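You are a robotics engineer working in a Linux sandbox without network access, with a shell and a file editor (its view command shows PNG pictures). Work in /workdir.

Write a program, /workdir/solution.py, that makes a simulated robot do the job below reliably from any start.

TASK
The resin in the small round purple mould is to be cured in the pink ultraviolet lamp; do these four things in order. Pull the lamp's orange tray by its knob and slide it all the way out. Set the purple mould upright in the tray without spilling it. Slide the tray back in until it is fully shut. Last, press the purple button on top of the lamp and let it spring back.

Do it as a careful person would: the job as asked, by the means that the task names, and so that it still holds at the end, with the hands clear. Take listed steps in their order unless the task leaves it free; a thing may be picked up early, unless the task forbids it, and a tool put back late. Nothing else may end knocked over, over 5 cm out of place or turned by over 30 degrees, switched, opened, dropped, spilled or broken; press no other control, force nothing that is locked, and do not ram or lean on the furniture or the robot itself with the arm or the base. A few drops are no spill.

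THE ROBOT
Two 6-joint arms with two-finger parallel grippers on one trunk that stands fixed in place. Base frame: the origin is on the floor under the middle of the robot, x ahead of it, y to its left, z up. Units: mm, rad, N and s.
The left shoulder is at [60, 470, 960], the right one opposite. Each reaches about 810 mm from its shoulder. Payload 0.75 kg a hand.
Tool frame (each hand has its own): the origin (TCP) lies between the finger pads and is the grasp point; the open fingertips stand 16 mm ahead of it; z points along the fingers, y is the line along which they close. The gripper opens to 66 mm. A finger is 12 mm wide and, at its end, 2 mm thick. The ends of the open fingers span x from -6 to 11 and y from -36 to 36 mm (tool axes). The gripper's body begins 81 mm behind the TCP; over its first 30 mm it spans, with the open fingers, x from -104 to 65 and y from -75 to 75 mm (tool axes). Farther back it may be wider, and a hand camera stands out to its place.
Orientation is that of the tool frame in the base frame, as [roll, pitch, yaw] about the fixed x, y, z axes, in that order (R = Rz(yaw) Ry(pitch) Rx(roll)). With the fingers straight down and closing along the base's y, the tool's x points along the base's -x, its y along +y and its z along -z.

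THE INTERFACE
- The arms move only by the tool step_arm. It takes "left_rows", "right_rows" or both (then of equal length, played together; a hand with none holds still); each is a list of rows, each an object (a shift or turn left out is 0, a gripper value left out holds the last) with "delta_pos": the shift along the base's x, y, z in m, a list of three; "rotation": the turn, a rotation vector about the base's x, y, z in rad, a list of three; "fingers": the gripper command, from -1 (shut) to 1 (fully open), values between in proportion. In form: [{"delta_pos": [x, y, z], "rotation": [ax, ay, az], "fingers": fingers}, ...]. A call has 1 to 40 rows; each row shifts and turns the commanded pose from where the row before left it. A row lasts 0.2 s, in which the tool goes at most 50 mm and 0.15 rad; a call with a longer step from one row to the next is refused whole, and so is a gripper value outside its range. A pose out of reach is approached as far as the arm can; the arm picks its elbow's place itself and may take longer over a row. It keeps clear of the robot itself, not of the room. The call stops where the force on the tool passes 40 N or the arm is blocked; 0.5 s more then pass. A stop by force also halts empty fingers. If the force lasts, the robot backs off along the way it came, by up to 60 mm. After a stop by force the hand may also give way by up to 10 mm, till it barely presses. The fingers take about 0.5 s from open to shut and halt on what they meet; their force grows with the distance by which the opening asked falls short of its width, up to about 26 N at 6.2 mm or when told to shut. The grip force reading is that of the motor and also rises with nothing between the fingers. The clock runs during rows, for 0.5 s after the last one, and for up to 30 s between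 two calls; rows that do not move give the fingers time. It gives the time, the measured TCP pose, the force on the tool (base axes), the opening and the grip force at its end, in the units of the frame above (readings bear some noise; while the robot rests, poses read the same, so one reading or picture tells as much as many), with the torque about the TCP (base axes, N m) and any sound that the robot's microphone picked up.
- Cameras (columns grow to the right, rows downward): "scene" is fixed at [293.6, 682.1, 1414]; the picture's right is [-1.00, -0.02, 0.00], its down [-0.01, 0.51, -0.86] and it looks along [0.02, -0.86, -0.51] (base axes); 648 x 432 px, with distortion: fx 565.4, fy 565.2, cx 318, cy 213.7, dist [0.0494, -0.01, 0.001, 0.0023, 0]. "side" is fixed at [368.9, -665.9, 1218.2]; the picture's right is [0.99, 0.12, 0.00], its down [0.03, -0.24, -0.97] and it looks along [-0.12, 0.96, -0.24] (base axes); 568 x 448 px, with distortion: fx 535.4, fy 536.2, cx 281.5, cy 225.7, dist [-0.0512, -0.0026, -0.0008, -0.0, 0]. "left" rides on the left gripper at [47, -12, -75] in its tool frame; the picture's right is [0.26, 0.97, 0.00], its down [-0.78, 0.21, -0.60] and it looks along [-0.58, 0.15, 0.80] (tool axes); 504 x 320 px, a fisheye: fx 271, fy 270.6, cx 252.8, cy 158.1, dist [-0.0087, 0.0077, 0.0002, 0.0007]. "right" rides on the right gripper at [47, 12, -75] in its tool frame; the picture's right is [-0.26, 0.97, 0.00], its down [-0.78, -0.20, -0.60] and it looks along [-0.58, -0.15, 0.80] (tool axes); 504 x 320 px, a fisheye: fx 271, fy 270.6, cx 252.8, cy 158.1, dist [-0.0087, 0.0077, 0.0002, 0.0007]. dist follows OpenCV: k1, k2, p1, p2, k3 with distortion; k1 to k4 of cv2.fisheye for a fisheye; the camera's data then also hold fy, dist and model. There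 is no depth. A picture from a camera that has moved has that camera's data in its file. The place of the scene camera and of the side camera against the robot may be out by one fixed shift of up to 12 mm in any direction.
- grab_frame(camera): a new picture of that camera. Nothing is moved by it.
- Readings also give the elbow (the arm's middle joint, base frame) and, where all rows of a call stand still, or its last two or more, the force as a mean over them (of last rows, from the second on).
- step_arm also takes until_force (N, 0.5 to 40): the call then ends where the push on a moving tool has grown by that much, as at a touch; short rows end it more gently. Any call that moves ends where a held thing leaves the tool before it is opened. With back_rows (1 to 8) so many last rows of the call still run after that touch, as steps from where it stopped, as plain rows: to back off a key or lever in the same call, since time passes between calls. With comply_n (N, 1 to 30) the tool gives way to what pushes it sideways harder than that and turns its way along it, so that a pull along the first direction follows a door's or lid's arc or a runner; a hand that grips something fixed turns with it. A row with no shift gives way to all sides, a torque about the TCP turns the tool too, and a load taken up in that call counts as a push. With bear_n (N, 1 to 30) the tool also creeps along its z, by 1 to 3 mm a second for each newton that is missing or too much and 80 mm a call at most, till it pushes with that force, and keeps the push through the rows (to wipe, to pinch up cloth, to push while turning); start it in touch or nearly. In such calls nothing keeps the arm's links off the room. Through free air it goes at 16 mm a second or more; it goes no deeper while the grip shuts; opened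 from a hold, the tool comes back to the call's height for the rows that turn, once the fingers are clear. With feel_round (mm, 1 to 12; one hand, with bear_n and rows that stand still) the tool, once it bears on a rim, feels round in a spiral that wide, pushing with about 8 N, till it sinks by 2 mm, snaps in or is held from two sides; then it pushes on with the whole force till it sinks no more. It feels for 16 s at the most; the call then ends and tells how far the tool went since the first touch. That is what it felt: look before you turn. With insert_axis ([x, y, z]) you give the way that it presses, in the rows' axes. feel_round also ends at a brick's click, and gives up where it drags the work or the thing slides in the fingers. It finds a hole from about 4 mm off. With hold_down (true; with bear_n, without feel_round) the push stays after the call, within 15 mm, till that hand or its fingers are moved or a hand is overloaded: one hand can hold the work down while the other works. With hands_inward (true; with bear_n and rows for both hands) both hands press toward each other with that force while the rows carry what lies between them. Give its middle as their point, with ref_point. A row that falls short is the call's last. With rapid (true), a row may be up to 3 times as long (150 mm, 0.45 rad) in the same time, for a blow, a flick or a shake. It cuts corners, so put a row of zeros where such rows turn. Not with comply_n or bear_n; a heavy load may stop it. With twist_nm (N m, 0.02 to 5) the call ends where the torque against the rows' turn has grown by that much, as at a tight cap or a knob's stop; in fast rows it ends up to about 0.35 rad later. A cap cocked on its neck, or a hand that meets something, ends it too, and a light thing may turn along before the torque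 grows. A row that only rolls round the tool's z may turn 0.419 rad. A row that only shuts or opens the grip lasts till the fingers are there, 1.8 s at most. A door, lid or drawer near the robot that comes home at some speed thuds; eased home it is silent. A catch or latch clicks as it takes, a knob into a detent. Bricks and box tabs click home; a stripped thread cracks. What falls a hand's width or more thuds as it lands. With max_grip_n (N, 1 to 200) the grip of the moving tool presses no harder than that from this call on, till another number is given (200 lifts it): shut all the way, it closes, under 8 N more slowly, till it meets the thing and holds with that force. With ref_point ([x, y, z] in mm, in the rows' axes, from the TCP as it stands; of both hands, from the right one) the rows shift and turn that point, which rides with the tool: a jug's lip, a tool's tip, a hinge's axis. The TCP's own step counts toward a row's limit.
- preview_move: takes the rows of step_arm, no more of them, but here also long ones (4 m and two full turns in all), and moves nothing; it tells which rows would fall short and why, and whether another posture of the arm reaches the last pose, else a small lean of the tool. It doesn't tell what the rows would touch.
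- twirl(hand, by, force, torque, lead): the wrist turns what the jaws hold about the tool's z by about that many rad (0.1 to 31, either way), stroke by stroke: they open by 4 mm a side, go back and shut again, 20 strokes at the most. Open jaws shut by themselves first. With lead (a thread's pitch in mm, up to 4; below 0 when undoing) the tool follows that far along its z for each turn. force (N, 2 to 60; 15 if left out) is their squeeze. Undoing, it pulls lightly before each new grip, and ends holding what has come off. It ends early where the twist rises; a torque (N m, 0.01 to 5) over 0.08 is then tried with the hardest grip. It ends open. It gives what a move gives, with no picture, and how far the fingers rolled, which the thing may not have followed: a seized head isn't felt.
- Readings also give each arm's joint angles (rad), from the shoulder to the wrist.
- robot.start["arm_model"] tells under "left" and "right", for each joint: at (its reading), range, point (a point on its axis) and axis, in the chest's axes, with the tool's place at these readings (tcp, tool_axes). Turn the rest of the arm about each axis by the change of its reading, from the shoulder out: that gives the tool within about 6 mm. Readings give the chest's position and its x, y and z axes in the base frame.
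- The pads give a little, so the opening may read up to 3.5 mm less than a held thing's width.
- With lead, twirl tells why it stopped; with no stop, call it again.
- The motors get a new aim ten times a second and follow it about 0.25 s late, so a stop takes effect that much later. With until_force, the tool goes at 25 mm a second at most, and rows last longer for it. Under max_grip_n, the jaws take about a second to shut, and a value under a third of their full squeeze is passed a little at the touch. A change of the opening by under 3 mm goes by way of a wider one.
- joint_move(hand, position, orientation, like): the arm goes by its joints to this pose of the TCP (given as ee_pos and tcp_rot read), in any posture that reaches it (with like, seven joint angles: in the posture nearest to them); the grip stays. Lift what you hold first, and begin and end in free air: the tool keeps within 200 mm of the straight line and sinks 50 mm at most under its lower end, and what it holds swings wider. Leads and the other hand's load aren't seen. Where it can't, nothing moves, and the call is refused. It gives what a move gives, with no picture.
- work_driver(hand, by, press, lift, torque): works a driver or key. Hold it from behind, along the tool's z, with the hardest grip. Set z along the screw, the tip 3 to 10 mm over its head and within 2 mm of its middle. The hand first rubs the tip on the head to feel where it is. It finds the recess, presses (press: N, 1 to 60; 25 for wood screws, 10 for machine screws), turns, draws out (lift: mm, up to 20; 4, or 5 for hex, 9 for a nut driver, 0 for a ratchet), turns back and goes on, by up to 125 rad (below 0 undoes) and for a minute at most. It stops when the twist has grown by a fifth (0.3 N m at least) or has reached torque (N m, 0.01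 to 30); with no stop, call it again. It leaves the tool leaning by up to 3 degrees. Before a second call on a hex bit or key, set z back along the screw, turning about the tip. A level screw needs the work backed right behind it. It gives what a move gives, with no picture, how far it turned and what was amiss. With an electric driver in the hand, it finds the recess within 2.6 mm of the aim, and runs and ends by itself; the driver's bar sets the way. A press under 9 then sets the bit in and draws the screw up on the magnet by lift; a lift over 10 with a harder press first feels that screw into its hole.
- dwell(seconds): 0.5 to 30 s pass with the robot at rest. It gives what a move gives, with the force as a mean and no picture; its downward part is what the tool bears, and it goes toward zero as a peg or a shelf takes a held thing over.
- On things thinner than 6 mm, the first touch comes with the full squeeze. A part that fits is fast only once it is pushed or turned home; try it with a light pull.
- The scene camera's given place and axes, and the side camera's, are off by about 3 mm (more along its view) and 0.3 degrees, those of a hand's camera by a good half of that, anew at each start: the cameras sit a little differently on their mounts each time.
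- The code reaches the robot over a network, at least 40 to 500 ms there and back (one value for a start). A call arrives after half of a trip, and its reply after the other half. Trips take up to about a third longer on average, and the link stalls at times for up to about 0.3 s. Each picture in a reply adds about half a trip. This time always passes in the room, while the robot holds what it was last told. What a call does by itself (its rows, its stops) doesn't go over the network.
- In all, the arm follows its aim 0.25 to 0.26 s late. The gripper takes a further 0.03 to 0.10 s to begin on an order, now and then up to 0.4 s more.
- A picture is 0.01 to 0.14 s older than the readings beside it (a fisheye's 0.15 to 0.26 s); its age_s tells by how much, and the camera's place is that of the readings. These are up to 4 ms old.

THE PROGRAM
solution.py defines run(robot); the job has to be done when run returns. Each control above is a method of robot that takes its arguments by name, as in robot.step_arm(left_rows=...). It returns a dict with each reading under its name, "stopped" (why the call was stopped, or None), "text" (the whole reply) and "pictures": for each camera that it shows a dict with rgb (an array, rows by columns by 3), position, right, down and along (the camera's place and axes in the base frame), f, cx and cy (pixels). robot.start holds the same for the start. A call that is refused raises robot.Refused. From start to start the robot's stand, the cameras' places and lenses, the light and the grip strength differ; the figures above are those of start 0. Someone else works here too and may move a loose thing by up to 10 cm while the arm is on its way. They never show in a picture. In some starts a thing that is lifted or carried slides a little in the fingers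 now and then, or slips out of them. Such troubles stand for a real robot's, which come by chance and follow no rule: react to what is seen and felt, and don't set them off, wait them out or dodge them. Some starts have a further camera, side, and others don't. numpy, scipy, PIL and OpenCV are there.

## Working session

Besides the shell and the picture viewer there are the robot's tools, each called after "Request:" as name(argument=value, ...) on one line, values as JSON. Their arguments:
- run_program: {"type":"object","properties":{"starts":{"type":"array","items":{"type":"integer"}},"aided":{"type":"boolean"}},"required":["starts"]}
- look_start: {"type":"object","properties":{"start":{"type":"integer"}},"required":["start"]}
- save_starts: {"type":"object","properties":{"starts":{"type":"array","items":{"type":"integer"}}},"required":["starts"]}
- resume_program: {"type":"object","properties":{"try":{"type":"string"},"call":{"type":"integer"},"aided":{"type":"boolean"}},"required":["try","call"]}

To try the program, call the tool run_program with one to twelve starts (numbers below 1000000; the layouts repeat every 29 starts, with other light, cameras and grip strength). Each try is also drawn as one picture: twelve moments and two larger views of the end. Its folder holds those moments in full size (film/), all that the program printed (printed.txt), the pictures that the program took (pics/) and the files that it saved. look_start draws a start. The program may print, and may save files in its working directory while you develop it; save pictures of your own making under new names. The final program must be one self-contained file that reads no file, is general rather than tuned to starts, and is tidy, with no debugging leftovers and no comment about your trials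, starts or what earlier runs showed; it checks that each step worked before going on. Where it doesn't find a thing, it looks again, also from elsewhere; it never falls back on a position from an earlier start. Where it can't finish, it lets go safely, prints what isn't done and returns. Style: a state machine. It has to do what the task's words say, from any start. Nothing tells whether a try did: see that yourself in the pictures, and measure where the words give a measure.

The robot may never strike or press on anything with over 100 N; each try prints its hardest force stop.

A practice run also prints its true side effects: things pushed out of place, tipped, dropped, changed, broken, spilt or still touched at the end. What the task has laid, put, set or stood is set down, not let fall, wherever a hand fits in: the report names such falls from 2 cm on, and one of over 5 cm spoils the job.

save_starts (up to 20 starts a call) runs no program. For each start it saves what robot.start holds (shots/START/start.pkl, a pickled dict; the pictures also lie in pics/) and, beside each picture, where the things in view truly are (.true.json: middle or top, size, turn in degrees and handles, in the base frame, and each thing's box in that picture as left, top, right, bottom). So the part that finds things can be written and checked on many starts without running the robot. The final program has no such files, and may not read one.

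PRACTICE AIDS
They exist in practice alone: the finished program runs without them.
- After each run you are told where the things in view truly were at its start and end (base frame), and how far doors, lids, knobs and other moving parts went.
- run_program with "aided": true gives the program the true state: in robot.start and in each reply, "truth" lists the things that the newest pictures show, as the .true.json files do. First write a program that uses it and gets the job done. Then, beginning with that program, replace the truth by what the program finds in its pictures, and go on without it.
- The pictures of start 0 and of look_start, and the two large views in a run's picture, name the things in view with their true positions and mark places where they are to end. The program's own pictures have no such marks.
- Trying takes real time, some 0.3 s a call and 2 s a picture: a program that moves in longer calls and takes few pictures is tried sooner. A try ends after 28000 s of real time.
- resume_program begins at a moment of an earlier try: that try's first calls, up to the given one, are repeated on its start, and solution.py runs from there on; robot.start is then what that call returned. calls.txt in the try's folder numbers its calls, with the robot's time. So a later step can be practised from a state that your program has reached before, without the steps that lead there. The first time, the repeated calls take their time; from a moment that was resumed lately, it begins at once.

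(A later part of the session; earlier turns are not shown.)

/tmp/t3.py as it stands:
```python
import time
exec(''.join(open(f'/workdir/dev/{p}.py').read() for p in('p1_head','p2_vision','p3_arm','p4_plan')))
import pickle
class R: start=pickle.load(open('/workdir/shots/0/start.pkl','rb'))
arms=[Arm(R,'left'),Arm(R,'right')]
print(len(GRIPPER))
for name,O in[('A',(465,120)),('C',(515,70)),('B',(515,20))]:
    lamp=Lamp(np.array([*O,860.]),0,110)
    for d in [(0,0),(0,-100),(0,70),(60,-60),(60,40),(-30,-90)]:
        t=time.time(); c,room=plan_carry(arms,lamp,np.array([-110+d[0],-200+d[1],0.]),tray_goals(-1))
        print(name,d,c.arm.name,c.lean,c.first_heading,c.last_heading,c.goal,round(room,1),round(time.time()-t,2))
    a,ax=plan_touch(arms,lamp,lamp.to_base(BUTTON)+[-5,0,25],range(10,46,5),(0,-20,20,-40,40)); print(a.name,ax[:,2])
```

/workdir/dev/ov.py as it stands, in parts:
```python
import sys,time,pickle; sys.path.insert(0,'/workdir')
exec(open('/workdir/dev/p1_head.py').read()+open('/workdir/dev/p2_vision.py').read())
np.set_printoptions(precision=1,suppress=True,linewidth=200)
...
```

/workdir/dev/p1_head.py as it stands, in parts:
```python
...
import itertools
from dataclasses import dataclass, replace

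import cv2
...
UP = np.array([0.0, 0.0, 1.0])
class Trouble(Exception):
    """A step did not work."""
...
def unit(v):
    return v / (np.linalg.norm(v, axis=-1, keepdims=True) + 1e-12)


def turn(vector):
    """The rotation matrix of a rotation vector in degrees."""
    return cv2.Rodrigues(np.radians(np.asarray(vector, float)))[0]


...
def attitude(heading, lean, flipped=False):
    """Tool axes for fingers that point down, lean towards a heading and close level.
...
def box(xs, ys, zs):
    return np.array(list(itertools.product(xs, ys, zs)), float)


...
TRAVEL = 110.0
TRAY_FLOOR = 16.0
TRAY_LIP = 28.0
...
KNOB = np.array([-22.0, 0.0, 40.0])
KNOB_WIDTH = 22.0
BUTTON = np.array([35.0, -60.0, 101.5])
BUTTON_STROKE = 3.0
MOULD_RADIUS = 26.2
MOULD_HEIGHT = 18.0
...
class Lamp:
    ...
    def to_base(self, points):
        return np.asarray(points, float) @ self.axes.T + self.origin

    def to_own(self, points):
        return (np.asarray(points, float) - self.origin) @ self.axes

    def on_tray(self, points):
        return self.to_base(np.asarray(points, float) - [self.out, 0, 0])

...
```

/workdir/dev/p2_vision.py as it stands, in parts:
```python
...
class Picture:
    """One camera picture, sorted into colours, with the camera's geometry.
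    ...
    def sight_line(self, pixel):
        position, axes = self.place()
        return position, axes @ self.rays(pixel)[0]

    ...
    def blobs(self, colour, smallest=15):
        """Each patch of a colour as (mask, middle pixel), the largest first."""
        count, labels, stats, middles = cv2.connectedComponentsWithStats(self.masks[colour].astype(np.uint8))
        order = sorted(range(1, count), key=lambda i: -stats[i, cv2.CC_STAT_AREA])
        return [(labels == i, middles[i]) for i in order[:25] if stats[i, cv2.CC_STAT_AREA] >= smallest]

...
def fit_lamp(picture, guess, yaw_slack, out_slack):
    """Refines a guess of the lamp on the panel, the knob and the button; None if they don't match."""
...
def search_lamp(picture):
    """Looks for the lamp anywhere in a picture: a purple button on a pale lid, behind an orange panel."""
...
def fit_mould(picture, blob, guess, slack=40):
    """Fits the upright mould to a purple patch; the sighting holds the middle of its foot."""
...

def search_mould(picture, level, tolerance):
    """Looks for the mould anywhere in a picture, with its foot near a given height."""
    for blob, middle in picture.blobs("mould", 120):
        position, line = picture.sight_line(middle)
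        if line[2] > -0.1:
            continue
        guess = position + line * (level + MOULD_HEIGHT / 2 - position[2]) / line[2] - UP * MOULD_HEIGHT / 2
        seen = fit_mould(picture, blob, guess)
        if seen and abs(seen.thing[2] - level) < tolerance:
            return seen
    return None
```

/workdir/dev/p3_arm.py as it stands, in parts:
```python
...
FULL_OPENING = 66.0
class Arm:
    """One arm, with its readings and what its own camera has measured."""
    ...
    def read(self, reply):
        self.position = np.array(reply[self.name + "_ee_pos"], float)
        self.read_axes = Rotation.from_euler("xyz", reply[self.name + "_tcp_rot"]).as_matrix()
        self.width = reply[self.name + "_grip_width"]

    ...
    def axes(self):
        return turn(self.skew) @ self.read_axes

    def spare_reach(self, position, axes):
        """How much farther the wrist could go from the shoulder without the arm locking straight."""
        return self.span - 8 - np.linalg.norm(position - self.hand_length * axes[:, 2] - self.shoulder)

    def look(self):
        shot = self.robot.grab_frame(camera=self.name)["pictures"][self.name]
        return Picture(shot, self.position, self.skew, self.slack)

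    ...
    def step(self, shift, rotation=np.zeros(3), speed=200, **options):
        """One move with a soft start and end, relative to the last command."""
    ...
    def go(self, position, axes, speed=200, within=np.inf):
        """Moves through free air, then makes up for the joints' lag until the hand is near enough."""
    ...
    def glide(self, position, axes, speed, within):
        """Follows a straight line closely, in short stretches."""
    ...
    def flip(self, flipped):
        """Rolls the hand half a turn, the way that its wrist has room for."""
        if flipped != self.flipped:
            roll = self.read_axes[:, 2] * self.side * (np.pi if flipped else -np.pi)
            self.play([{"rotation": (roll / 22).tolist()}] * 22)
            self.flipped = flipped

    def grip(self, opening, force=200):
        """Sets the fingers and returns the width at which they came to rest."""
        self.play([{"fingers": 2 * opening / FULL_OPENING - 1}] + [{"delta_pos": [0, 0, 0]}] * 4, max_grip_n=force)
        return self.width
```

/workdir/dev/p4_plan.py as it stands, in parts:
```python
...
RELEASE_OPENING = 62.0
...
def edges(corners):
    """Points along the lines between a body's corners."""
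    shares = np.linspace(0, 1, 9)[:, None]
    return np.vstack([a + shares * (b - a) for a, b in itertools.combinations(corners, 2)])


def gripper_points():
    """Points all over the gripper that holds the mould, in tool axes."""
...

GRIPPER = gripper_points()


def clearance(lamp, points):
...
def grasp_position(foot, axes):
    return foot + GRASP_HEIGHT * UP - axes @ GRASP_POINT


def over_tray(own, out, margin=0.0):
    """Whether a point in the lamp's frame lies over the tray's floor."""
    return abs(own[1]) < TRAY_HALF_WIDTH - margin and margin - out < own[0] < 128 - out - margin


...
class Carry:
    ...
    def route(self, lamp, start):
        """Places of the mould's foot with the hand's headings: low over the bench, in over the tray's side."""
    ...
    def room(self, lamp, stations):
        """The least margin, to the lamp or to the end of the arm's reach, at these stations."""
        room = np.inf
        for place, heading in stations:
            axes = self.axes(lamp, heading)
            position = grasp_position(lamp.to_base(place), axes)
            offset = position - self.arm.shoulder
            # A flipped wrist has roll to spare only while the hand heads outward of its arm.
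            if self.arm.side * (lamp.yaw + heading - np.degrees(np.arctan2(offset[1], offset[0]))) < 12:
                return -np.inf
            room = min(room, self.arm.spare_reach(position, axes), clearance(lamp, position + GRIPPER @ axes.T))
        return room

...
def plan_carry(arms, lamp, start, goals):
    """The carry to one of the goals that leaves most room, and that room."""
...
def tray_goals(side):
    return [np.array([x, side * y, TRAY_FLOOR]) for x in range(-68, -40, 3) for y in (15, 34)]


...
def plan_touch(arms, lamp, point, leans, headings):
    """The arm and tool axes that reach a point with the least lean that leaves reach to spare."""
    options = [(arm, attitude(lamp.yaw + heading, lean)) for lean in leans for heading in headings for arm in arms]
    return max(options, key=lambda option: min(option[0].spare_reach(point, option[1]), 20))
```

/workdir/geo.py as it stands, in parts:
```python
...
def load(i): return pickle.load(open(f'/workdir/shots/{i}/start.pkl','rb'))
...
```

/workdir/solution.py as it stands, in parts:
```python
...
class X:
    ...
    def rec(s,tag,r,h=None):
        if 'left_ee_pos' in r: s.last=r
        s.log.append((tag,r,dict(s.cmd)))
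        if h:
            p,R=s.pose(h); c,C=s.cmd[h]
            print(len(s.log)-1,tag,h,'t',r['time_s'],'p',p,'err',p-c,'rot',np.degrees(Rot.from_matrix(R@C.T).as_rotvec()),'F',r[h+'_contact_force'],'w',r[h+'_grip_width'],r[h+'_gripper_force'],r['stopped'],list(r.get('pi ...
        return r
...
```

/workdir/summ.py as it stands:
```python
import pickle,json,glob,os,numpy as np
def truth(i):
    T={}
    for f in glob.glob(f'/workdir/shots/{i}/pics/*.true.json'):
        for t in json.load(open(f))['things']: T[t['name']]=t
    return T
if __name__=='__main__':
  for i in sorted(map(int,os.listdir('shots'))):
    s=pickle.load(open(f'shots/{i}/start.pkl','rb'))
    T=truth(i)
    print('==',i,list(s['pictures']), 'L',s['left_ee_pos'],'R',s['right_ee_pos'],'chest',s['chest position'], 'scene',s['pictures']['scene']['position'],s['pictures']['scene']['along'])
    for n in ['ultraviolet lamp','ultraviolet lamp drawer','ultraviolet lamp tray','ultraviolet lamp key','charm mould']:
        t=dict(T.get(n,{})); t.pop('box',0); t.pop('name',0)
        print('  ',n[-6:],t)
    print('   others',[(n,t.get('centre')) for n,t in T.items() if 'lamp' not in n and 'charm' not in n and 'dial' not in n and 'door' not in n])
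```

```bash
cd /workdir; python - <<'E'
s=open('dev/p3_arm.py').read()
s=s.replace('''        """How much farther the wrist could go from the shoulder without the arm locking straight."""
        return self.span - 8 - np.linalg.norm(position - self.hand_length * axes[:, 2] - self.shoulder)
''','''        """How much farther the wrist could go from the shoulder without the arm locking straight."""
        wrist = position - self.hand_length * turn(-self.skew) @ axes[:, 2]
        return self.span - 5 - np.linalg.norm(wrist - self.shoulder)
''')
open('dev/p3_arm.py','w').write(s)
s=open('dev/p4_plan.py').read()
s=s.replace("room = min(room, self.arm.spare_reach(position, axes), clearance","room = min(room, 2 * self.arm.spare_reach(position, axes), clearance")
s=s.replace('''    shares = np.linspace(0, 1, 9)[:, None]
    return np.vstack([a + shares * (b - a) for a, b in itertools.combinations(corners, 2)])''','''    pairs = [(corners[i], corners[i ^ bit]) for i in range(8) for bit in (1, 2, 4) if i & bit]
    return np.vstack([np.linspace(a, b, int(np.linalg.norm(a - b) / 7) + 2) for a, b in pairs])''').replace("Points along the lines between a body's corners.","Points along the edges of a body whose eight corners are ordered like a box's.")
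open('dev/p4_plan.py','w').write(s)

s=open('dev/p2_vision.py').read()
old=s[s.index("def search_mould"):]
new='''def search_mould(picture):
    """Everything in a picture that looks like the mould, each at the distance that its size gives."""
    sightings = []
    for blob, middle in picture.blobs("mould", 120):
        position, line = picture.sight_line(middle)
        radius = cv2.minEnclosingCircle(cv2.findNonZero(blob.astype(np.uint8)))[1]
        guess = position + line * MOULD_RADIUS * picture.focal / radius - UP * MOULD_HEIGHT / 2
        sightings.append(fit_mould(picture, blob, guess))
    return [seen for seen in sightings if seen]


'''
s=s.replace(old,new)
open('dev/p2_vision.py','w').write(s)
E
python /tmp/t3.py
cat > dev/t_survey.py <<'E'
import sys,time,pickle; sys.path.insert(0,'/workdir')
from summ import truth
exec(open('/workdir/dev/p1_head.py').read()+open('/workdir/dev/p2_vision.py').read())
np.set_printoptions(precision=0,suppress=True,linewidth=200)
for i in range(40):
    s=pickle.load(open(f'/workdir/shots/{i}/start.pkl','rb')); T=truth(i)
    O=np.array(T['ultraviolet lamp']['centre'])+[-75,0,-47]; M=np.array(T['charm mould']['centre'])-[0,0,9]
    line=''
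    for c,shot in sorted(s['pictures'].items()):
        hand=c in('left','right')
        p=Picture(shot,np.array(s[c+'_ee_pos']),slack=4) if hand else Picture(shot)
        a=search_lamp(p); b=search_mould(p)
        line+=f' |{c[:2]} '+('L%d,%d'%(np.linalg.norm((a.thing.origin-O)[:2]),(a.thing.origin-O)[2]) if a else '')+''.join(' m%d,%d'%(np.linalg.norm((x.thing-M)[:2]),(x.thing-M)[2]) for x in b)
    print(i,line)
E
python dev/t_survey.py
```

```text
536
A (0, 0) left 30 0 0 [-44. -15.  16.] 13.2 1.91
A (0, -100) left 40 -45 0 [-41. -15.  16.] 5.8 1.92
A (0, 70) left 40 15 0 [-41. -15.  16.] 3.7 2.03
A (60, -60) left 40 -45 0 [-41. -15.  16.] 5.8 1.93
A (60, 40) left 25 0 0 [-47. -15.  16.] 14.7 2.01
A (-30, -90) left 35 -45 0 [-41. -15.  16.] 11.2 1.94
left [ 0.3213938  -0.11697778 -0.93969262]
C (0, 0) right 35 0 0 [-47. -34.  16.] 5.3 1.96
C (0, -100) right 35 0 0 [-47. -34.  16.] 5.3 1.93
C (0, 70) right 35 30 0 [-47. -34.  16.] 5.3 2.06
C (60, -60) right 35 0 0 [-47. -34.  16.] 5.3 1.92
C (60, 40) right 35 -15 0 [-47. -34.  16.] 5.3 2.01
C (-30, -90) right 35 0 0 [-47. -34.  16.] 5.3 1.92
left [ 0.49240388 -0.41317591 -0.76604444]
B (0, 0) right 25 0 0 [-47. -15.  16.] 14.7 1.92
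B (0, -100) right 25 0 0 [-47. -15.  16.] 14.7 1.86
B (0, 70) right 35 30 0 [-41. -15.  16.] 9.9 1.99
B (60, -60) right 25 0 0 [-47. -15.  16.] 14.7 1.87
B (60, 40) right 25 0 0 [-47. -15.  16.] 14.7 1.9
B (-30, -90) right 25 0 0 [-47. -15.  16.] 14.7 1.88
right [ 0.53898554  0.19617469 -0.81915204]
0  |le  m1,22 |ri  m14,2 m371,-125 |sc L3,0 m28,21 m872,-564 |si L76,-28 m30,16
1  |le L31,2 |ri L20,3 m20,3 m380,-113 |sc L7,7 m15,26 m1210,-582 |si L4,3 m34,24 m1150,-462
2  |le L25,5 m23,13 |ri L27,11 m20,3 m406,-89 |sc L9,8 m18,23 m783,-804 m672,-292 |si L29,-2 m21,15
3  |le  m2,13 |ri  m21,3 m440,-158 |sc L17,23 m11,26 m1136,-750 |si L2,1 m15,9
4  |le L17,4 m15,0 |ri L18,12 m17,19 |sc L3,1 m5,-1 |si L4,1 m31,16 m1049,-122 m722,-131 m1080,-408
5  |le  m9,22 |ri L11,5 m17,13 m737,-235 |sc L12,-1 m17,34 m653,-137 m923,-438 |si L10,7 m32,20 m663,-117 m936,-100 m1143,-440
6  |le  |ri  m18,5 m407,-93 |sc L32,-22 m12,23 |si L6,0 m30,19
7  |le  m22,20 |ri L17,7 m3,8 |sc L11,5 m22,28 |si L9,0 m30,24 m760,-162 m979,-132 m1005,-468
8  |le L16,7 m22,2 |ri L54,-5 m17,11 |sc L25,53 m17,0 m951,-849 |si L70,-26 m24,20
9  |le  m11,18 |ri  m4,0 m639,-274 |sc L4,6 m11,16 |si L9,5 m25,22
10  |le L27,2 m23,-8 |ri  m25,6 m673,-247 |sc L10,18 m8,16 m1066,-865 |si L82,34 m14,13
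11  |le  m30,13 |ri  m12,3 m412,-122 |sc L39,-28 m21,31 |si L9,4 m39,22 m712,-149 m960,-129 m982,-461
12  |le  m28,22 |ri  m26,9 m373,-98 |sc L23,-9 m19,30 |si L6,6 m33,21 m1018,-469
13  |le  m21,-1 |ri  m28,-5 m400,-72 m355,-149 |sc L1,9 m21,27 m698,-189 m839,-553 |si L10,6 m160,21 m31,18
14  |le L11,9 m19,-29 |ri  m9,10 |sc L9,2 m21,21 |si L3,-3 m49,19 m655,-77 m1000,-54 m1102,-312
15  |le  m9,6 |ri  m18,0 |sc L16,-7 m19,16 m661,-166 m859,-422 |si L3,8 m25,20 m673,-80 m1147,-89 m1129,-305
16  |le L12,5 m14,2 |ri  m5,3 m691,-274 |sc L12,0 m29,44 |si L56,28 m22,-7
17  |le L19,0 m7,-13 |ri  m8,3 |sc L1,-5 m21,16 |si L21,17 m16,20 m124,-134
18  |le  m18,2 |ri  m27,-7 m373,-32 |sc L16,25 m13,-6 m994,-866 |si L7,2 m40,17 m624,-72
19  |le  m4,21 |ri L126,-33 m6,8 m456,-163 m728,-287 |sc L9,14 |si L19,7 m26,15
20  |le  m19,13 |ri L29,3 m24,16 |sc L8,13 m11,30 |si L13,3 m35,20 m1107,-470
21  |le  m14,5 |ri  m9,11 m745,-299 |sc L5,10 m17,27 m1235,-637 |si L5,1 m33,14 m716,-108 m1010,-75 m1077,-339
22  |le L17,3 m18,-12 |ri L23,0 m4,7 |sc L7,19 m5,24 m1121,-810 |si L9,2 m38,20 m717,-108 m1033,-85 m1059,-338
23  |le L2,5 |ri  m19,14 |sc L18,11 m38,27 m899,-603 |si L9,14 m18,23
24  |le L12,6 m8,1 |ri  m36,9 m758,-282 |sc L11,6 m22,36 |si L3,-1 m30,17
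25  |le  m21,7 |ri  m10,6 m743,-312 |sc L0,-9 m13,-19 m762,-951 |si L20,15 m25,24
26  |le  m21,1 |ri  m13,1 |sc L61,44 m36,34 |si L4,9 m22,27 m1075,-511
27  |le L11,9 |ri L59,0 m5,6 |sc L4,10 m29,32 m814,-593 m751,-228 |si L8,4 m24,14
28  |le  m11,11 |ri  m8,3 |sc L2,0 m25,31 m668,-155 m501,-706 m832,-380 |si L8,7 m20,21
29  |le  m2,18 |ri  m9,0 |sc L19,2 m24,12 |si L3,3 m26,18 m690,-117 m1052,-119 m1138,-424
30  |le L30,-2 |ri L10,11 m21,3 m370,-110 |sc L12,-7 m10,13 |si L13,7 m36,14 m645,-61 m1130,-237
31  |le L16,8 m24,17 |ri L26,-1 m18,-1 m394,-86 |sc L6,8 m25,22 m1040,-600 |si L8,7 m27,17
32  |le  m3,19 |ri  m21,6 m407,-88 |sc L14,9 m30,28 m528,-137 m1145,-684 |si L65,21 m15,-2
33  |le L15,10 m16,10 |ri L6,5 m10,16 |sc L4,7 m13,23 m1234,-749 |si L7,1 m12,0
34  |le  m9,20 |ri L55,-2 m12,12 |sc L6,6 m28,30 m159,-209 |si L15,11 m36,23 m959,-131 m1035,-490
35  |le  m28,26 |ri  m20,4 m398,-90 |sc L34,20 m19,17 m1273,-662 |si L24,-6 m11,11
36  |le  m23,20 |ri L17,5 m0,7 |sc L24,18 m15,18 m1212,-727 |si L2,0 m32,18 m662,-122 m952,-418 m1005,-132
37  |le  |ri L23,4 m16,9 |sc L30,-12 m9,23 |si  m59,-12
38  |le  m12,21 |ri  m15,0 |sc L243,-214 m11,19 |si L7,1 m32,18 m678,-115 m1027,-117 m1076,-421
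39  |le L24,1 |ri  m29,2 m681,-305 |sc L24,27 m10,24 m1204,-636 |si L6,1 m20,16
```

```bash
cd /workdir; sed -i 's/^MOULD_RADIUS = 26.2/MOULD_RADIUS = 27.0/' dev/p1_head.py
cat > dev/p5_job.py <<'E'
# ------------------------------------------------------------- state machine

KNOB_LEAN = 35
KNOB_GRIP = KNOB + [-3, 0, 3]
OVERTRAVEL = 2.5
ATTEMPTS = 5


class State(Enum):
    SURVEY = auto()
    OPEN_TRAY = auto()
    PLAN = auto()
    PICK = auto()
    CARRY = auto()
    SET_DOWN = auto()
    SHUT_TRAY = auto()
    PRESS = auto()
    DONE = auto()


class Job:
    """Each state is the method of the same name; it returns the next state or raises Trouble."""

    def __init__(self, robot):
        self.robot = robot
        self.arms = [Arm(robot, "left"), Arm(robot, "right")]
        self.steps_left = {State.OPEN_TRAY: "pull the tray out", State.PLAN: "set the mould in the tray",
                           State.SHUT_TRAY: "shut the tray", State.PRESS: "press the button"}
        self.arm = self.arms[0]
        self.lamp = self.mould = self.way = None
        # The middle of the mould's foot in tool axes, while the hand holds it.
        self.held = None

    def run(self):
        state, troubles = State.SURVEY, Counter()
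        while state is not State.DONE:
            try:
                state = getattr(self, state.name.lower())()
            except (Trouble, self.robot.Refused) as trouble:
                print(f"{state.name}: {trouble}")
                self.let_go()
                troubles[self.next_step()] += 1
                state = State.SURVEY if troubles[self.next_step()] < ATTEMPTS else State.DONE
        if self.steps_left:
            print("Not done: " + "; ".join(self.steps_left.values()))

    def next_step(self):
        return next(iter(self.steps_left), State.DONE)

    def finish(self, step):
        print("Done: " + self.steps_left.pop(step))
        return self.next_step()

    # States

    def survey(self):
        """Finds the lamp and the mould roughly, moving the hands for other views as long as need be."""
        cameras = [name for name in self.robot.start["pictures"] if name not in ("left", "right")]
        for across in (None, 330, 200, 80):
            for arm in self.arms if across else ():
                arm.go(self.home(arm, across), attitude(0, 15))
            pictures = [Picture(self.robot.grab_frame(camera=name)["pictures"][name]) for name in cameras]
            self.lamp, self.mould = find_things(pictures + [arm.look() for arm in self.arms])
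            if self.lamp and (self.mould is not None or State.PLAN not in self.steps_left):
                for arm in self.arms:
                    self.park(arm)
                return self.next_step()
        raise Trouble("the lamp or the mould is nowhere to be seen")

    def open_tray(self):
        self.slide_tray(TRAVEL)
        return self.finish(State.OPEN_TRAY)

    def plan(self):
        """Chooses arm and way for the mould, and lets that arm see the tray as it will stand to it."""
        start = self.lamp.to_own(self.mould) * [1, 1, 0]
        goals = tray_goals(np.sign(start[1]))
        self.way, room = plan_carry(self.arms, self.lamp, start, goals)
        arm = self.use(self.way.arm, flipped=True)
        axes = self.way.axes(self.lamp, self.way.last_heading)
        arm.go(self.lamp.on_tray([-65, self.way.goal[1], 125]), axes)
        self.see_lamp(arm)
        start = self.lamp.to_own(self.mould) * [1, 1, 0]
        self.way, room = plan_carry([arm], self.lamp, start, goals)
        print(self.way, room)
        return State.PICK

    def pick(self):
        arm = self.arm
        axes = self.way.axes(self.lamp, self.way.first_heading)
        for distance in (120, 45):
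            arm.go(grasp_position(self.mould, axes) - distance * axes[:, 2], axes, within=6)
            shift = self.see_mould(arm)
            if shift > (40 if distance == 120 else 12):
                raise Trouble("the mould is not where it was")
        arm.glide(grasp_position(self.mould, axes), axes, speed=60, within=1.5)
        width = arm.grip(0)
        if abs(width - 2 * MOULD_RADIUS) > 6:
            raise Trouble(f"the fingers shut to {width:.0f} mm, not on the mould")
        self.held = (self.mould - arm.position) @ arm.axes * [1, 0, 1]
        self.see_held()
        return State.CARRY

    def carry(self):
        for place, heading in self.way.route(self.lamp, self.lamp.to_own(self.held_foot())):
            self.bring(place, self.way.axes(self.lamp, heading))
            self.see_held()
        return State.SET_DOWN

    def set_down(self):
        arm = self.arm
        self.lower(self.way.goal)
        self.release()
        self.see_mould(arm)
        foot = self.lamp.to_own(self.mould)
        if not over_tray(foot, self.lamp.out, MOULD_RADIUS - 5) or abs(foot[2] - TRAY_FLOOR) > 8:
            raise Trouble("the mould does not stand in the tray")
        return self.finish(State.PLAN)

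    def shut_tray(self):
        self.slide_tray(0.0)
        return self.finish(State.SHUT_TRAY)

    def press(self):
        """Presses the button with shut fingertips until it bears, and lifts off again."""
        arm, axes = plan_touch(self.arms, self.lamp, self.lamp.to_base(BUTTON + [0, 0, 35]),
                               range(10, 46, 5), (0, -20, 20, -40, 40))
        self.use(arm)
        self.park(arm)
        tips = FINGERTIPS @ axes.T
        tip = tips[tips[:, 2].argmin()]
        for distance in (130, 50):
            arm.go(self.lamp.to_base(BUTTON) - tip - distance * axes[:, 2], axes, within=6)
            self.see_lamp(arm)
        arm.grip(0)
        top = self.lamp.to_base(BUTTON) - tip
        arm.go(top + 18 * UP, axes, speed=60, within=3)
        arm.go(top + 6 * UP, axes, speed=30, within=1.5)
        reply = arm.step(-28 * UP, speed=12, until_force=10)
        print(reply["text"], top)
        arm.look()
        arm.step(40 * UP, speed=60)
        self.back_off(arm, 60)
        arm.grip(FULL_OPENING)
        self.see_lamp(arm)
        self.park(arm)
        return self.finish(State.PRESS)

    # Looking

    def see_lamp(self, arm, out_slack=10):
        """Measures the lamp afresh with a hand's camera; returns how far its knob is from where it was thought."""
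        picture = arm.look()
        seen = fit_lamp(picture, self.lamp, 1.5, out_slack) or search_lamp(picture)
        if not seen:
            raise Trouble(f"the {arm.name} hand does not see the lamp")
        shift = np.linalg.norm(seen.thing.on_tray(KNOB) - self.lamp.on_tray(KNOB))
        self.lamp, arm.skew, arm.slack = seen.thing, seen.skew, 1.5
        return shift

    def see_mould(self, arm):
        """Measures the mould afresh with a hand's camera; returns how far it is from where it was thought."""
        sightings = [seen.thing for seen in search_mould(arm.look()) if abs(seen.thing[2] - self.mould[2]) < 30]
        if not sightings:
            raise Trouble(f"the {arm.name} hand does not see the mould")
        before, self.mould = self.mould, min(sightings, key=lambda foot: np.linalg.norm(foot - self.mould))
        return np.linalg.norm(self.mould - before)

    def see_held(self):
        arm = self.arm
        picture = arm.look()
        blobs = picture.blobs("mould")
        seen = blobs and fit_mould(picture, blobs[0][0], self.held_foot())
        if seen:
            print("held", self.held, (seen.thing - arm.position) @ arm.axes, seen.skew - arm.skew, arm.width)

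    # Moving

    def home(self, arm, across=330):
        return np.array([230, arm.side * across, arm.shoulder[2] + 150])

    def park(self, arm):
        arm.go(self.home(arm), attitude(0, 10, arm.flipped))
        arm.flip(False)

    def use(self, arm, flipped=False):
        """Makes an arm the working one, with the other out of its way."""
        if arm is not self.arm or flipped != arm.flipped:
            self.park(self.arm)
        arm.flip(flipped)
        self.arm = arm
        return arm

    def back_off(self, arm, distance):
        arm.go(arm.position - distance * arm.axes[:, 2], arm.axes, speed=100)

    def slide_tray(self, out):
        """Takes the knob, slides the tray to an end of its travel, lets go and checks."""
        arm, axes = plan_touch(self.arms, self.lamp, self.lamp.to_base(KNOB_GRIP), [KNOB_LEAN], [0])
        self.use(arm)
        for distance in (160, 110, 45):
            axes = attitude(self.lamp.yaw, KNOB_LEAN)
            arm.go(self.lamp.on_tray(KNOB_GRIP) - distance * axes[:, 2], axes, within=6)
            if self.see_lamp(arm) > 12 and distance == 45:
                raise Trouble("the lamp is not where it was")
        arm.glide(self.lamp.on_tray(KNOB_GRIP), axes, speed=60, within=1.5)
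        width = arm.grip(0, force=20)
        if abs(width - KNOB_WIDTH) > 6:
            raise Trouble(f"the fingers shut to {width:.0f} mm, not on the knob")
        way = self.lamp.axes[:, 0] * (-1 if out else 1)
        end = arm.position @ way + abs(out - self.lamp.out) + OVERTRAVEL
        arm.step(way * max(end - arm.position @ way - 10, 0), speed=35)
        for _ in range(3):
            if end - arm.position @ way > 1:
                arm.step(way * (end - arm.position @ way), speed=12)
        arm.grip(FULL_OPENING)
        self.lamp = replace(self.lamp, out=out)
        self.back_off(arm, 100)
        self.see_lamp(arm)
        if abs(self.lamp.out - out) > 3:
            raise Trouble(f"the tray is {self.lamp.out:.0f} mm out")
        self.lamp = replace(self.lamp, out=out)

    def held_foot(self):
        return self.arm.position + self.arm.axes @ self.held

    def bring(self, place, axes, speed=60, within=2.5):
        """Brings the held mould's foot to a place in the lamp's frame."""
        self.arm.glide(self.lamp.to_base(place) - axes @ self.held, axes, speed, within)
        if self.arm.width < 2 * MOULD_RADIUS - 10:
            self.held = None
            raise Trouble("the mould slipped out")

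    def lower(self, place):
        """Lowers the held mould until it rests."""
        arm, axes = self.arm, self.way.axes(self.lamp, self.way.last_heading)
        self.bring(place + 5 * UP, axes, speed=30, within=1.5)
        reply = arm.step(-12 * UP, speed=10, until_force=4)
        print(reply["stopped"], self.lamp.to_own(self.held_foot()))

    def release(self):
        arm = self.arm
        self.mould, self.held = self.held_foot(), None
        arm.grip(RELEASE_OPENING)
        axes = arm.axes
        arm.glide(arm.position + 40 * unit(UP - axes[:, 2]), axes, speed=60, within=5)
        self.back_off(arm, 60)
        arm.grip(FULL_OPENING)

    def let_go(self):
        """Leaves whatever the working hand has, and takes it out of the way."""
        arm = self.arm
        arm.grip(FULL_OPENING)
        self.back_off(arm, 80)
        self.park(arm)


def run(robot):
    Job(robot).run()
E
python - <<'E'
s=open('/workdir/dev/p1_head.py').read()
s=s.replace("from dataclasses import dataclass, replace\n","from collections import Counter\nfrom dataclasses import dataclass, replace\nfrom enum import Enum, auto\n")
open('/workdir/dev/p1_head.py','w').write(s)
s=open('/workdir/dev/p4_plan.py').read()
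s=s.replace("GRIPPER = gripper_points()\n","GRIPPER = gripper_points()\nFINGERTIPS = box([-5, 6], [0], [16])\n")
open('/workdir/dev/p4_plan.py','w').write(s)
s=open('/workdir/dev/p2_vision.py').read()
s+='''def find_things(pictures):
    """The lamp and the mould's foot on which the pictures agree best; None for what none of them shows.

    A far view tells a thing's direction better than its distance, so each
    sighting is slid along its line of sight to the bench level that most share.
    """
    lamps = [(picture, search_lamp(picture)) for picture in pictures]
    lamps = [(picture, seen.thing) for picture, seen in lamps if seen]
    moulds = [(picture, seen.thing) for picture in pictures for seen in search_mould(picture)]
    if not lamps:
        return None, None
    levels = np.array([lamp.origin[2] for _, lamp in lamps] + [foot[2] for _, foot in moulds])
    near = np.abs(levels - levels[:, None]) < 30
    level = np.median(levels[near[near.sum(axis=1).argmax()]])

    def slid(picture, point, height):
        line = point + height * UP - picture.position
        return point + line * (level - point[2]) / line[2]

    picture, lamp = min(lamps, key=lambda found: abs(found[1].origin[2] - level) + 5 * found[0].slack)
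    lamp = replace(lamp, origin=slid(picture, lamp.origin, TRAY_LIP))
    feet = np.array([slid(picture, foot, 0) for picture, foot in moulds if abs(foot[2] - level) < 40])
    if len(feet) == 0:
        return lamp, None
    near = np.linalg.norm(feet - feet[:, None], axis=2) < 45
    return lamp, np.median(feet[near[near.sum(axis=1).argmax()]], axis=0)


'''
open('/workdir/dev/p2_vision.py','w').write(s)
E
cat > dev/rec.py <<'E'


# ---- development recorder
import pickle as _pk, sys as _sys, traceback as _tb, builtins as _bi
np.set_printoptions(precision=1, suppress=True, linewidth=200)
_LOG = []
def _where():
    f = _sys._getframe(2); names = []
    while f:
        if isinstance(f.f_locals.get("self"), Job) and f.f_code.co_name != "run": names.append(f.f_code.co_name)
        f = f.f_back
    return "/".join(names[::-1])
class _Rec:
    def __init__(s, r): s._r = r; s.start = r.start; s.Refused = r.Refused; s.n = 0; _LOG.append(dict(kind="start", reply=dict(r.start)))
    def __getattr__(s, name):
        def call(**k):
            s.n += 1
            e = dict(kind=name, args=k, where=_where(), n=s.n); _LOG.append(e)
            e["reply"] = dict(getattr(s._r, name)(**k)); return e["reply"]
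        return call
def _spy(name):
    f = globals()[name]
    def g(picture, *a, **k):
        r = f(picture, *a, **k)
        _LOG.append(dict(kind=name, where=_where(), pos=picture.position, pivot=picture.pivot, skew=picture.skew, slack=picture.slack,
                         guess=[_plain(x) for x in a if not (isinstance(x, np.ndarray) and x.ndim == 2)], result=_plain(r)))
        return r
    globals()[name] = g
def _plain(r):
    if isinstance(r, Sighting): return dict(thing=_plain(r.thing), skew=r.skew, parts=set(r.parts))
    if isinstance(r, Lamp): return dict(origin=r.origin, yaw=r.yaw, out=r.out)
    return r
for _n in ("fit_lamp", "fit_mould"): _spy(_n)
def print(*a):
    t = " ".join(map(str, a)); _LOG.append(dict(kind="print", text=t))
    if t.startswith(("Not", "!")) or t.split(":")[0] in State.__members__: _bi.print(t[:200])
_run = run
def run(robot):
    try: _run(_Rec(robot))
    except Exception: _bi.print(_tb.format_exc()[-900:])
    finally: _pk.dump(_LOG, open("log.pkl", "wb"))
E
cat > build.sh <<'E'
#!/bin/sh
cd /workdir/dev
cat p1_head.py p2_vision.py p3_arm.py p4_plan.py p5_job.py > ../solution.py
[ "$1" = final ] || cat rec.py >> ../solution.py
python -m py_compile ../solution.py
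E
chmod +x build.sh; ./build.sh
cat > dev/t_survey.py <<'E'
import sys,time,pickle; sys.path.insert(0,'/workdir')
from summ import truth
exec(open('/workdir/dev/p1_head.py').read()+open('/workdir/dev/p2_vision.py').read())
np.set_printoptions(precision=0,suppress=True,linewidth=200)
E={0:[],1:[]}
for i in range(40):
    s=pickle.load(open(f'/workdir/shots/{i}/start.pkl','rb')); T=truth(i)
    O=np.array(T['ultraviolet lamp']['centre'])+[-75,0,-47]; M=np.array(T['charm mould']['centre'])-[0,0,9]
    P={c:Picture(shot,np.array(s[c+'_ee_pos']),slack=4) if c in('left','right') else Picture(shot) for c,shot in s['pictures'].items()}
    for k,cams in enumerate((('scene','side','left','right'),('scene','left','right'))):
        a,b=find_things([P[c] for c in cams]); E[k].append(np.r_[a.origin-O,a.yaw,a.out-30,b-M if b is not None else [np.nan]*3])
for k,v in E.items():
    v=np.array(v); print(v.mean(0),v.std(0),np.abs(v).max(0),np.flatnonzero(~(np.abs(v).max(1)<30)))
E
python dev/t_survey.py
```

```text
[2. 0. 4. 0. 0. 0. 0. 4.] [10.  8.  5.  0.  2.  6.  9.  5.] [54. 24. 13.  2. 14. 14. 28. 13.] [8]
[2. 1. 2. 0. 0. 0. 1. 2.] [11. 10.  6.  1.  4.  8.  9.  6.] [54. 26. 22.  5. 18. 26. 21. 22.] [8]
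```

Request:
run_program(starts=[0], aided=true)

```text
start 0: the program ran to its end; ended at 197 s after 125 calls; force stops 0; side effects: none; picture: runs/005_start0/film.png
truly, at the start (base frame, mm): ultraviolet lamp drawer middle [481.0, 120.0, 884.0], slid to 30.0 (shut 0.0, open 110.0); charm mould middle [355.0, -80.0, 869.0], turned -90.0 degrees; ultraviolet lamp tray top [490.0, 120.0, 876.0], turned -90.0 degrees; ultraviolet lamp key middle [500.0, 60.0, 958.0], slid to -0.0 (shut 0.0, open 3.0); curing cabinet dial middle [401.0, 370.0, 940.0], turned to 0.0 degrees (shut 0.0, open 90.0); coaster mould middle [355.0, 285.0, 871.0], turned -90.0 degrees; lid middle [360.0, -340.0, 973.0], turned -90.0 degrees; ultraviolet lamp middle [540.0, 120.0, 907.0], turned -90.0 degrees; bottle warmer dial middle [441.0, -262.0, 891.0], turned to 0.0 degrees (shut 0.0, open 90.0); ultraviolet resin bottle middle [360.0, -340.0, 919.0], turned -90.0 degrees; bottle warmer middle [530.0, -200.0, 902.0], turned -90.0 degrees; curing cabinet door middle [403.0, 533.0, 974.0], turned to 0.0 degrees (shut 0.0, open 105.0); curing cabinet middle [540.0, 500.0, 970.0], turned -90.0 degrees
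truly, at the end (base frame, mm): ultraviolet lamp drawer middle [512.0, 120.0, 884.0], slid to 0.0 (shut 0.0, open 110.0); charm mould middle [532.0, 106.0, 887.0], turned -91.0 degrees; ultraviolet lamp key middle [501.0, 60.0, 958.0], slid to -0.0 (shut 0.0, open 3.0); lid middle [360.0, -340.0, 973.0], turned -90.0 degrees; ultraviolet resin bottle middle [360.0, -340.0, 919.0], turned -90.0 degrees; curing cabinet dial middle [401.0, 370.0, 940.0], turned to 0.0 degrees (shut 0.0, open 90.0); coaster mould middle [355.0, 285.0, 871.0], turned -90.0 degrees; curing cabinet door middle [403.0, 533.0, 974.0], turned to 0.0 degrees (shut 0.0, open 105.0); bottle warmer dial middle [441.0, -262.0, 891.0], turned to 0.0 degrees (shut 0.0, open 90.0); curing cabinet middle [540.0, 500.0, 970.0], turned -90.0 degrees; bottle warmer middle [530.0, -200.0, 902.0], turned -90.0 degrees; resin pump middle [597.0, -490.0, 1096.0], slid to -0.0 (shut 0.0, open 30.0); ultraviolet lamp middle [541.0, 120.0, 907.0], turned -90.0 degrees
truly, parts that move: ultraviolet lamp drawer slides from 0 (shut) to 110 (open) mm: 30 at the start, -0 to 108.6 on the way, 0 at the end; ultraviolet lamp key slides from 0 (shut) to 3 (open) mm: -0 at the start, -0 to 3 on the way, -0 at the end; curing cabinet dial turns from 0 (shut) to 90 (open) degrees: 0 at the start, 0 to 0 on the way, 0 at the end; bottle warmer dial turns from 0 (shut) to 90 (open) degrees: 0 at the start, 0 to 0 on the way, 0 at the end; curing cabinet door turns from 0 (shut) to 105 (open) degrees: 0 at the start, 0 to 0 on the way, 0 at the end; resin pump slides from 0 (shut) to 30 (open) mm: -0 at the start, -0 to -0 on the way, -0 at the end
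```

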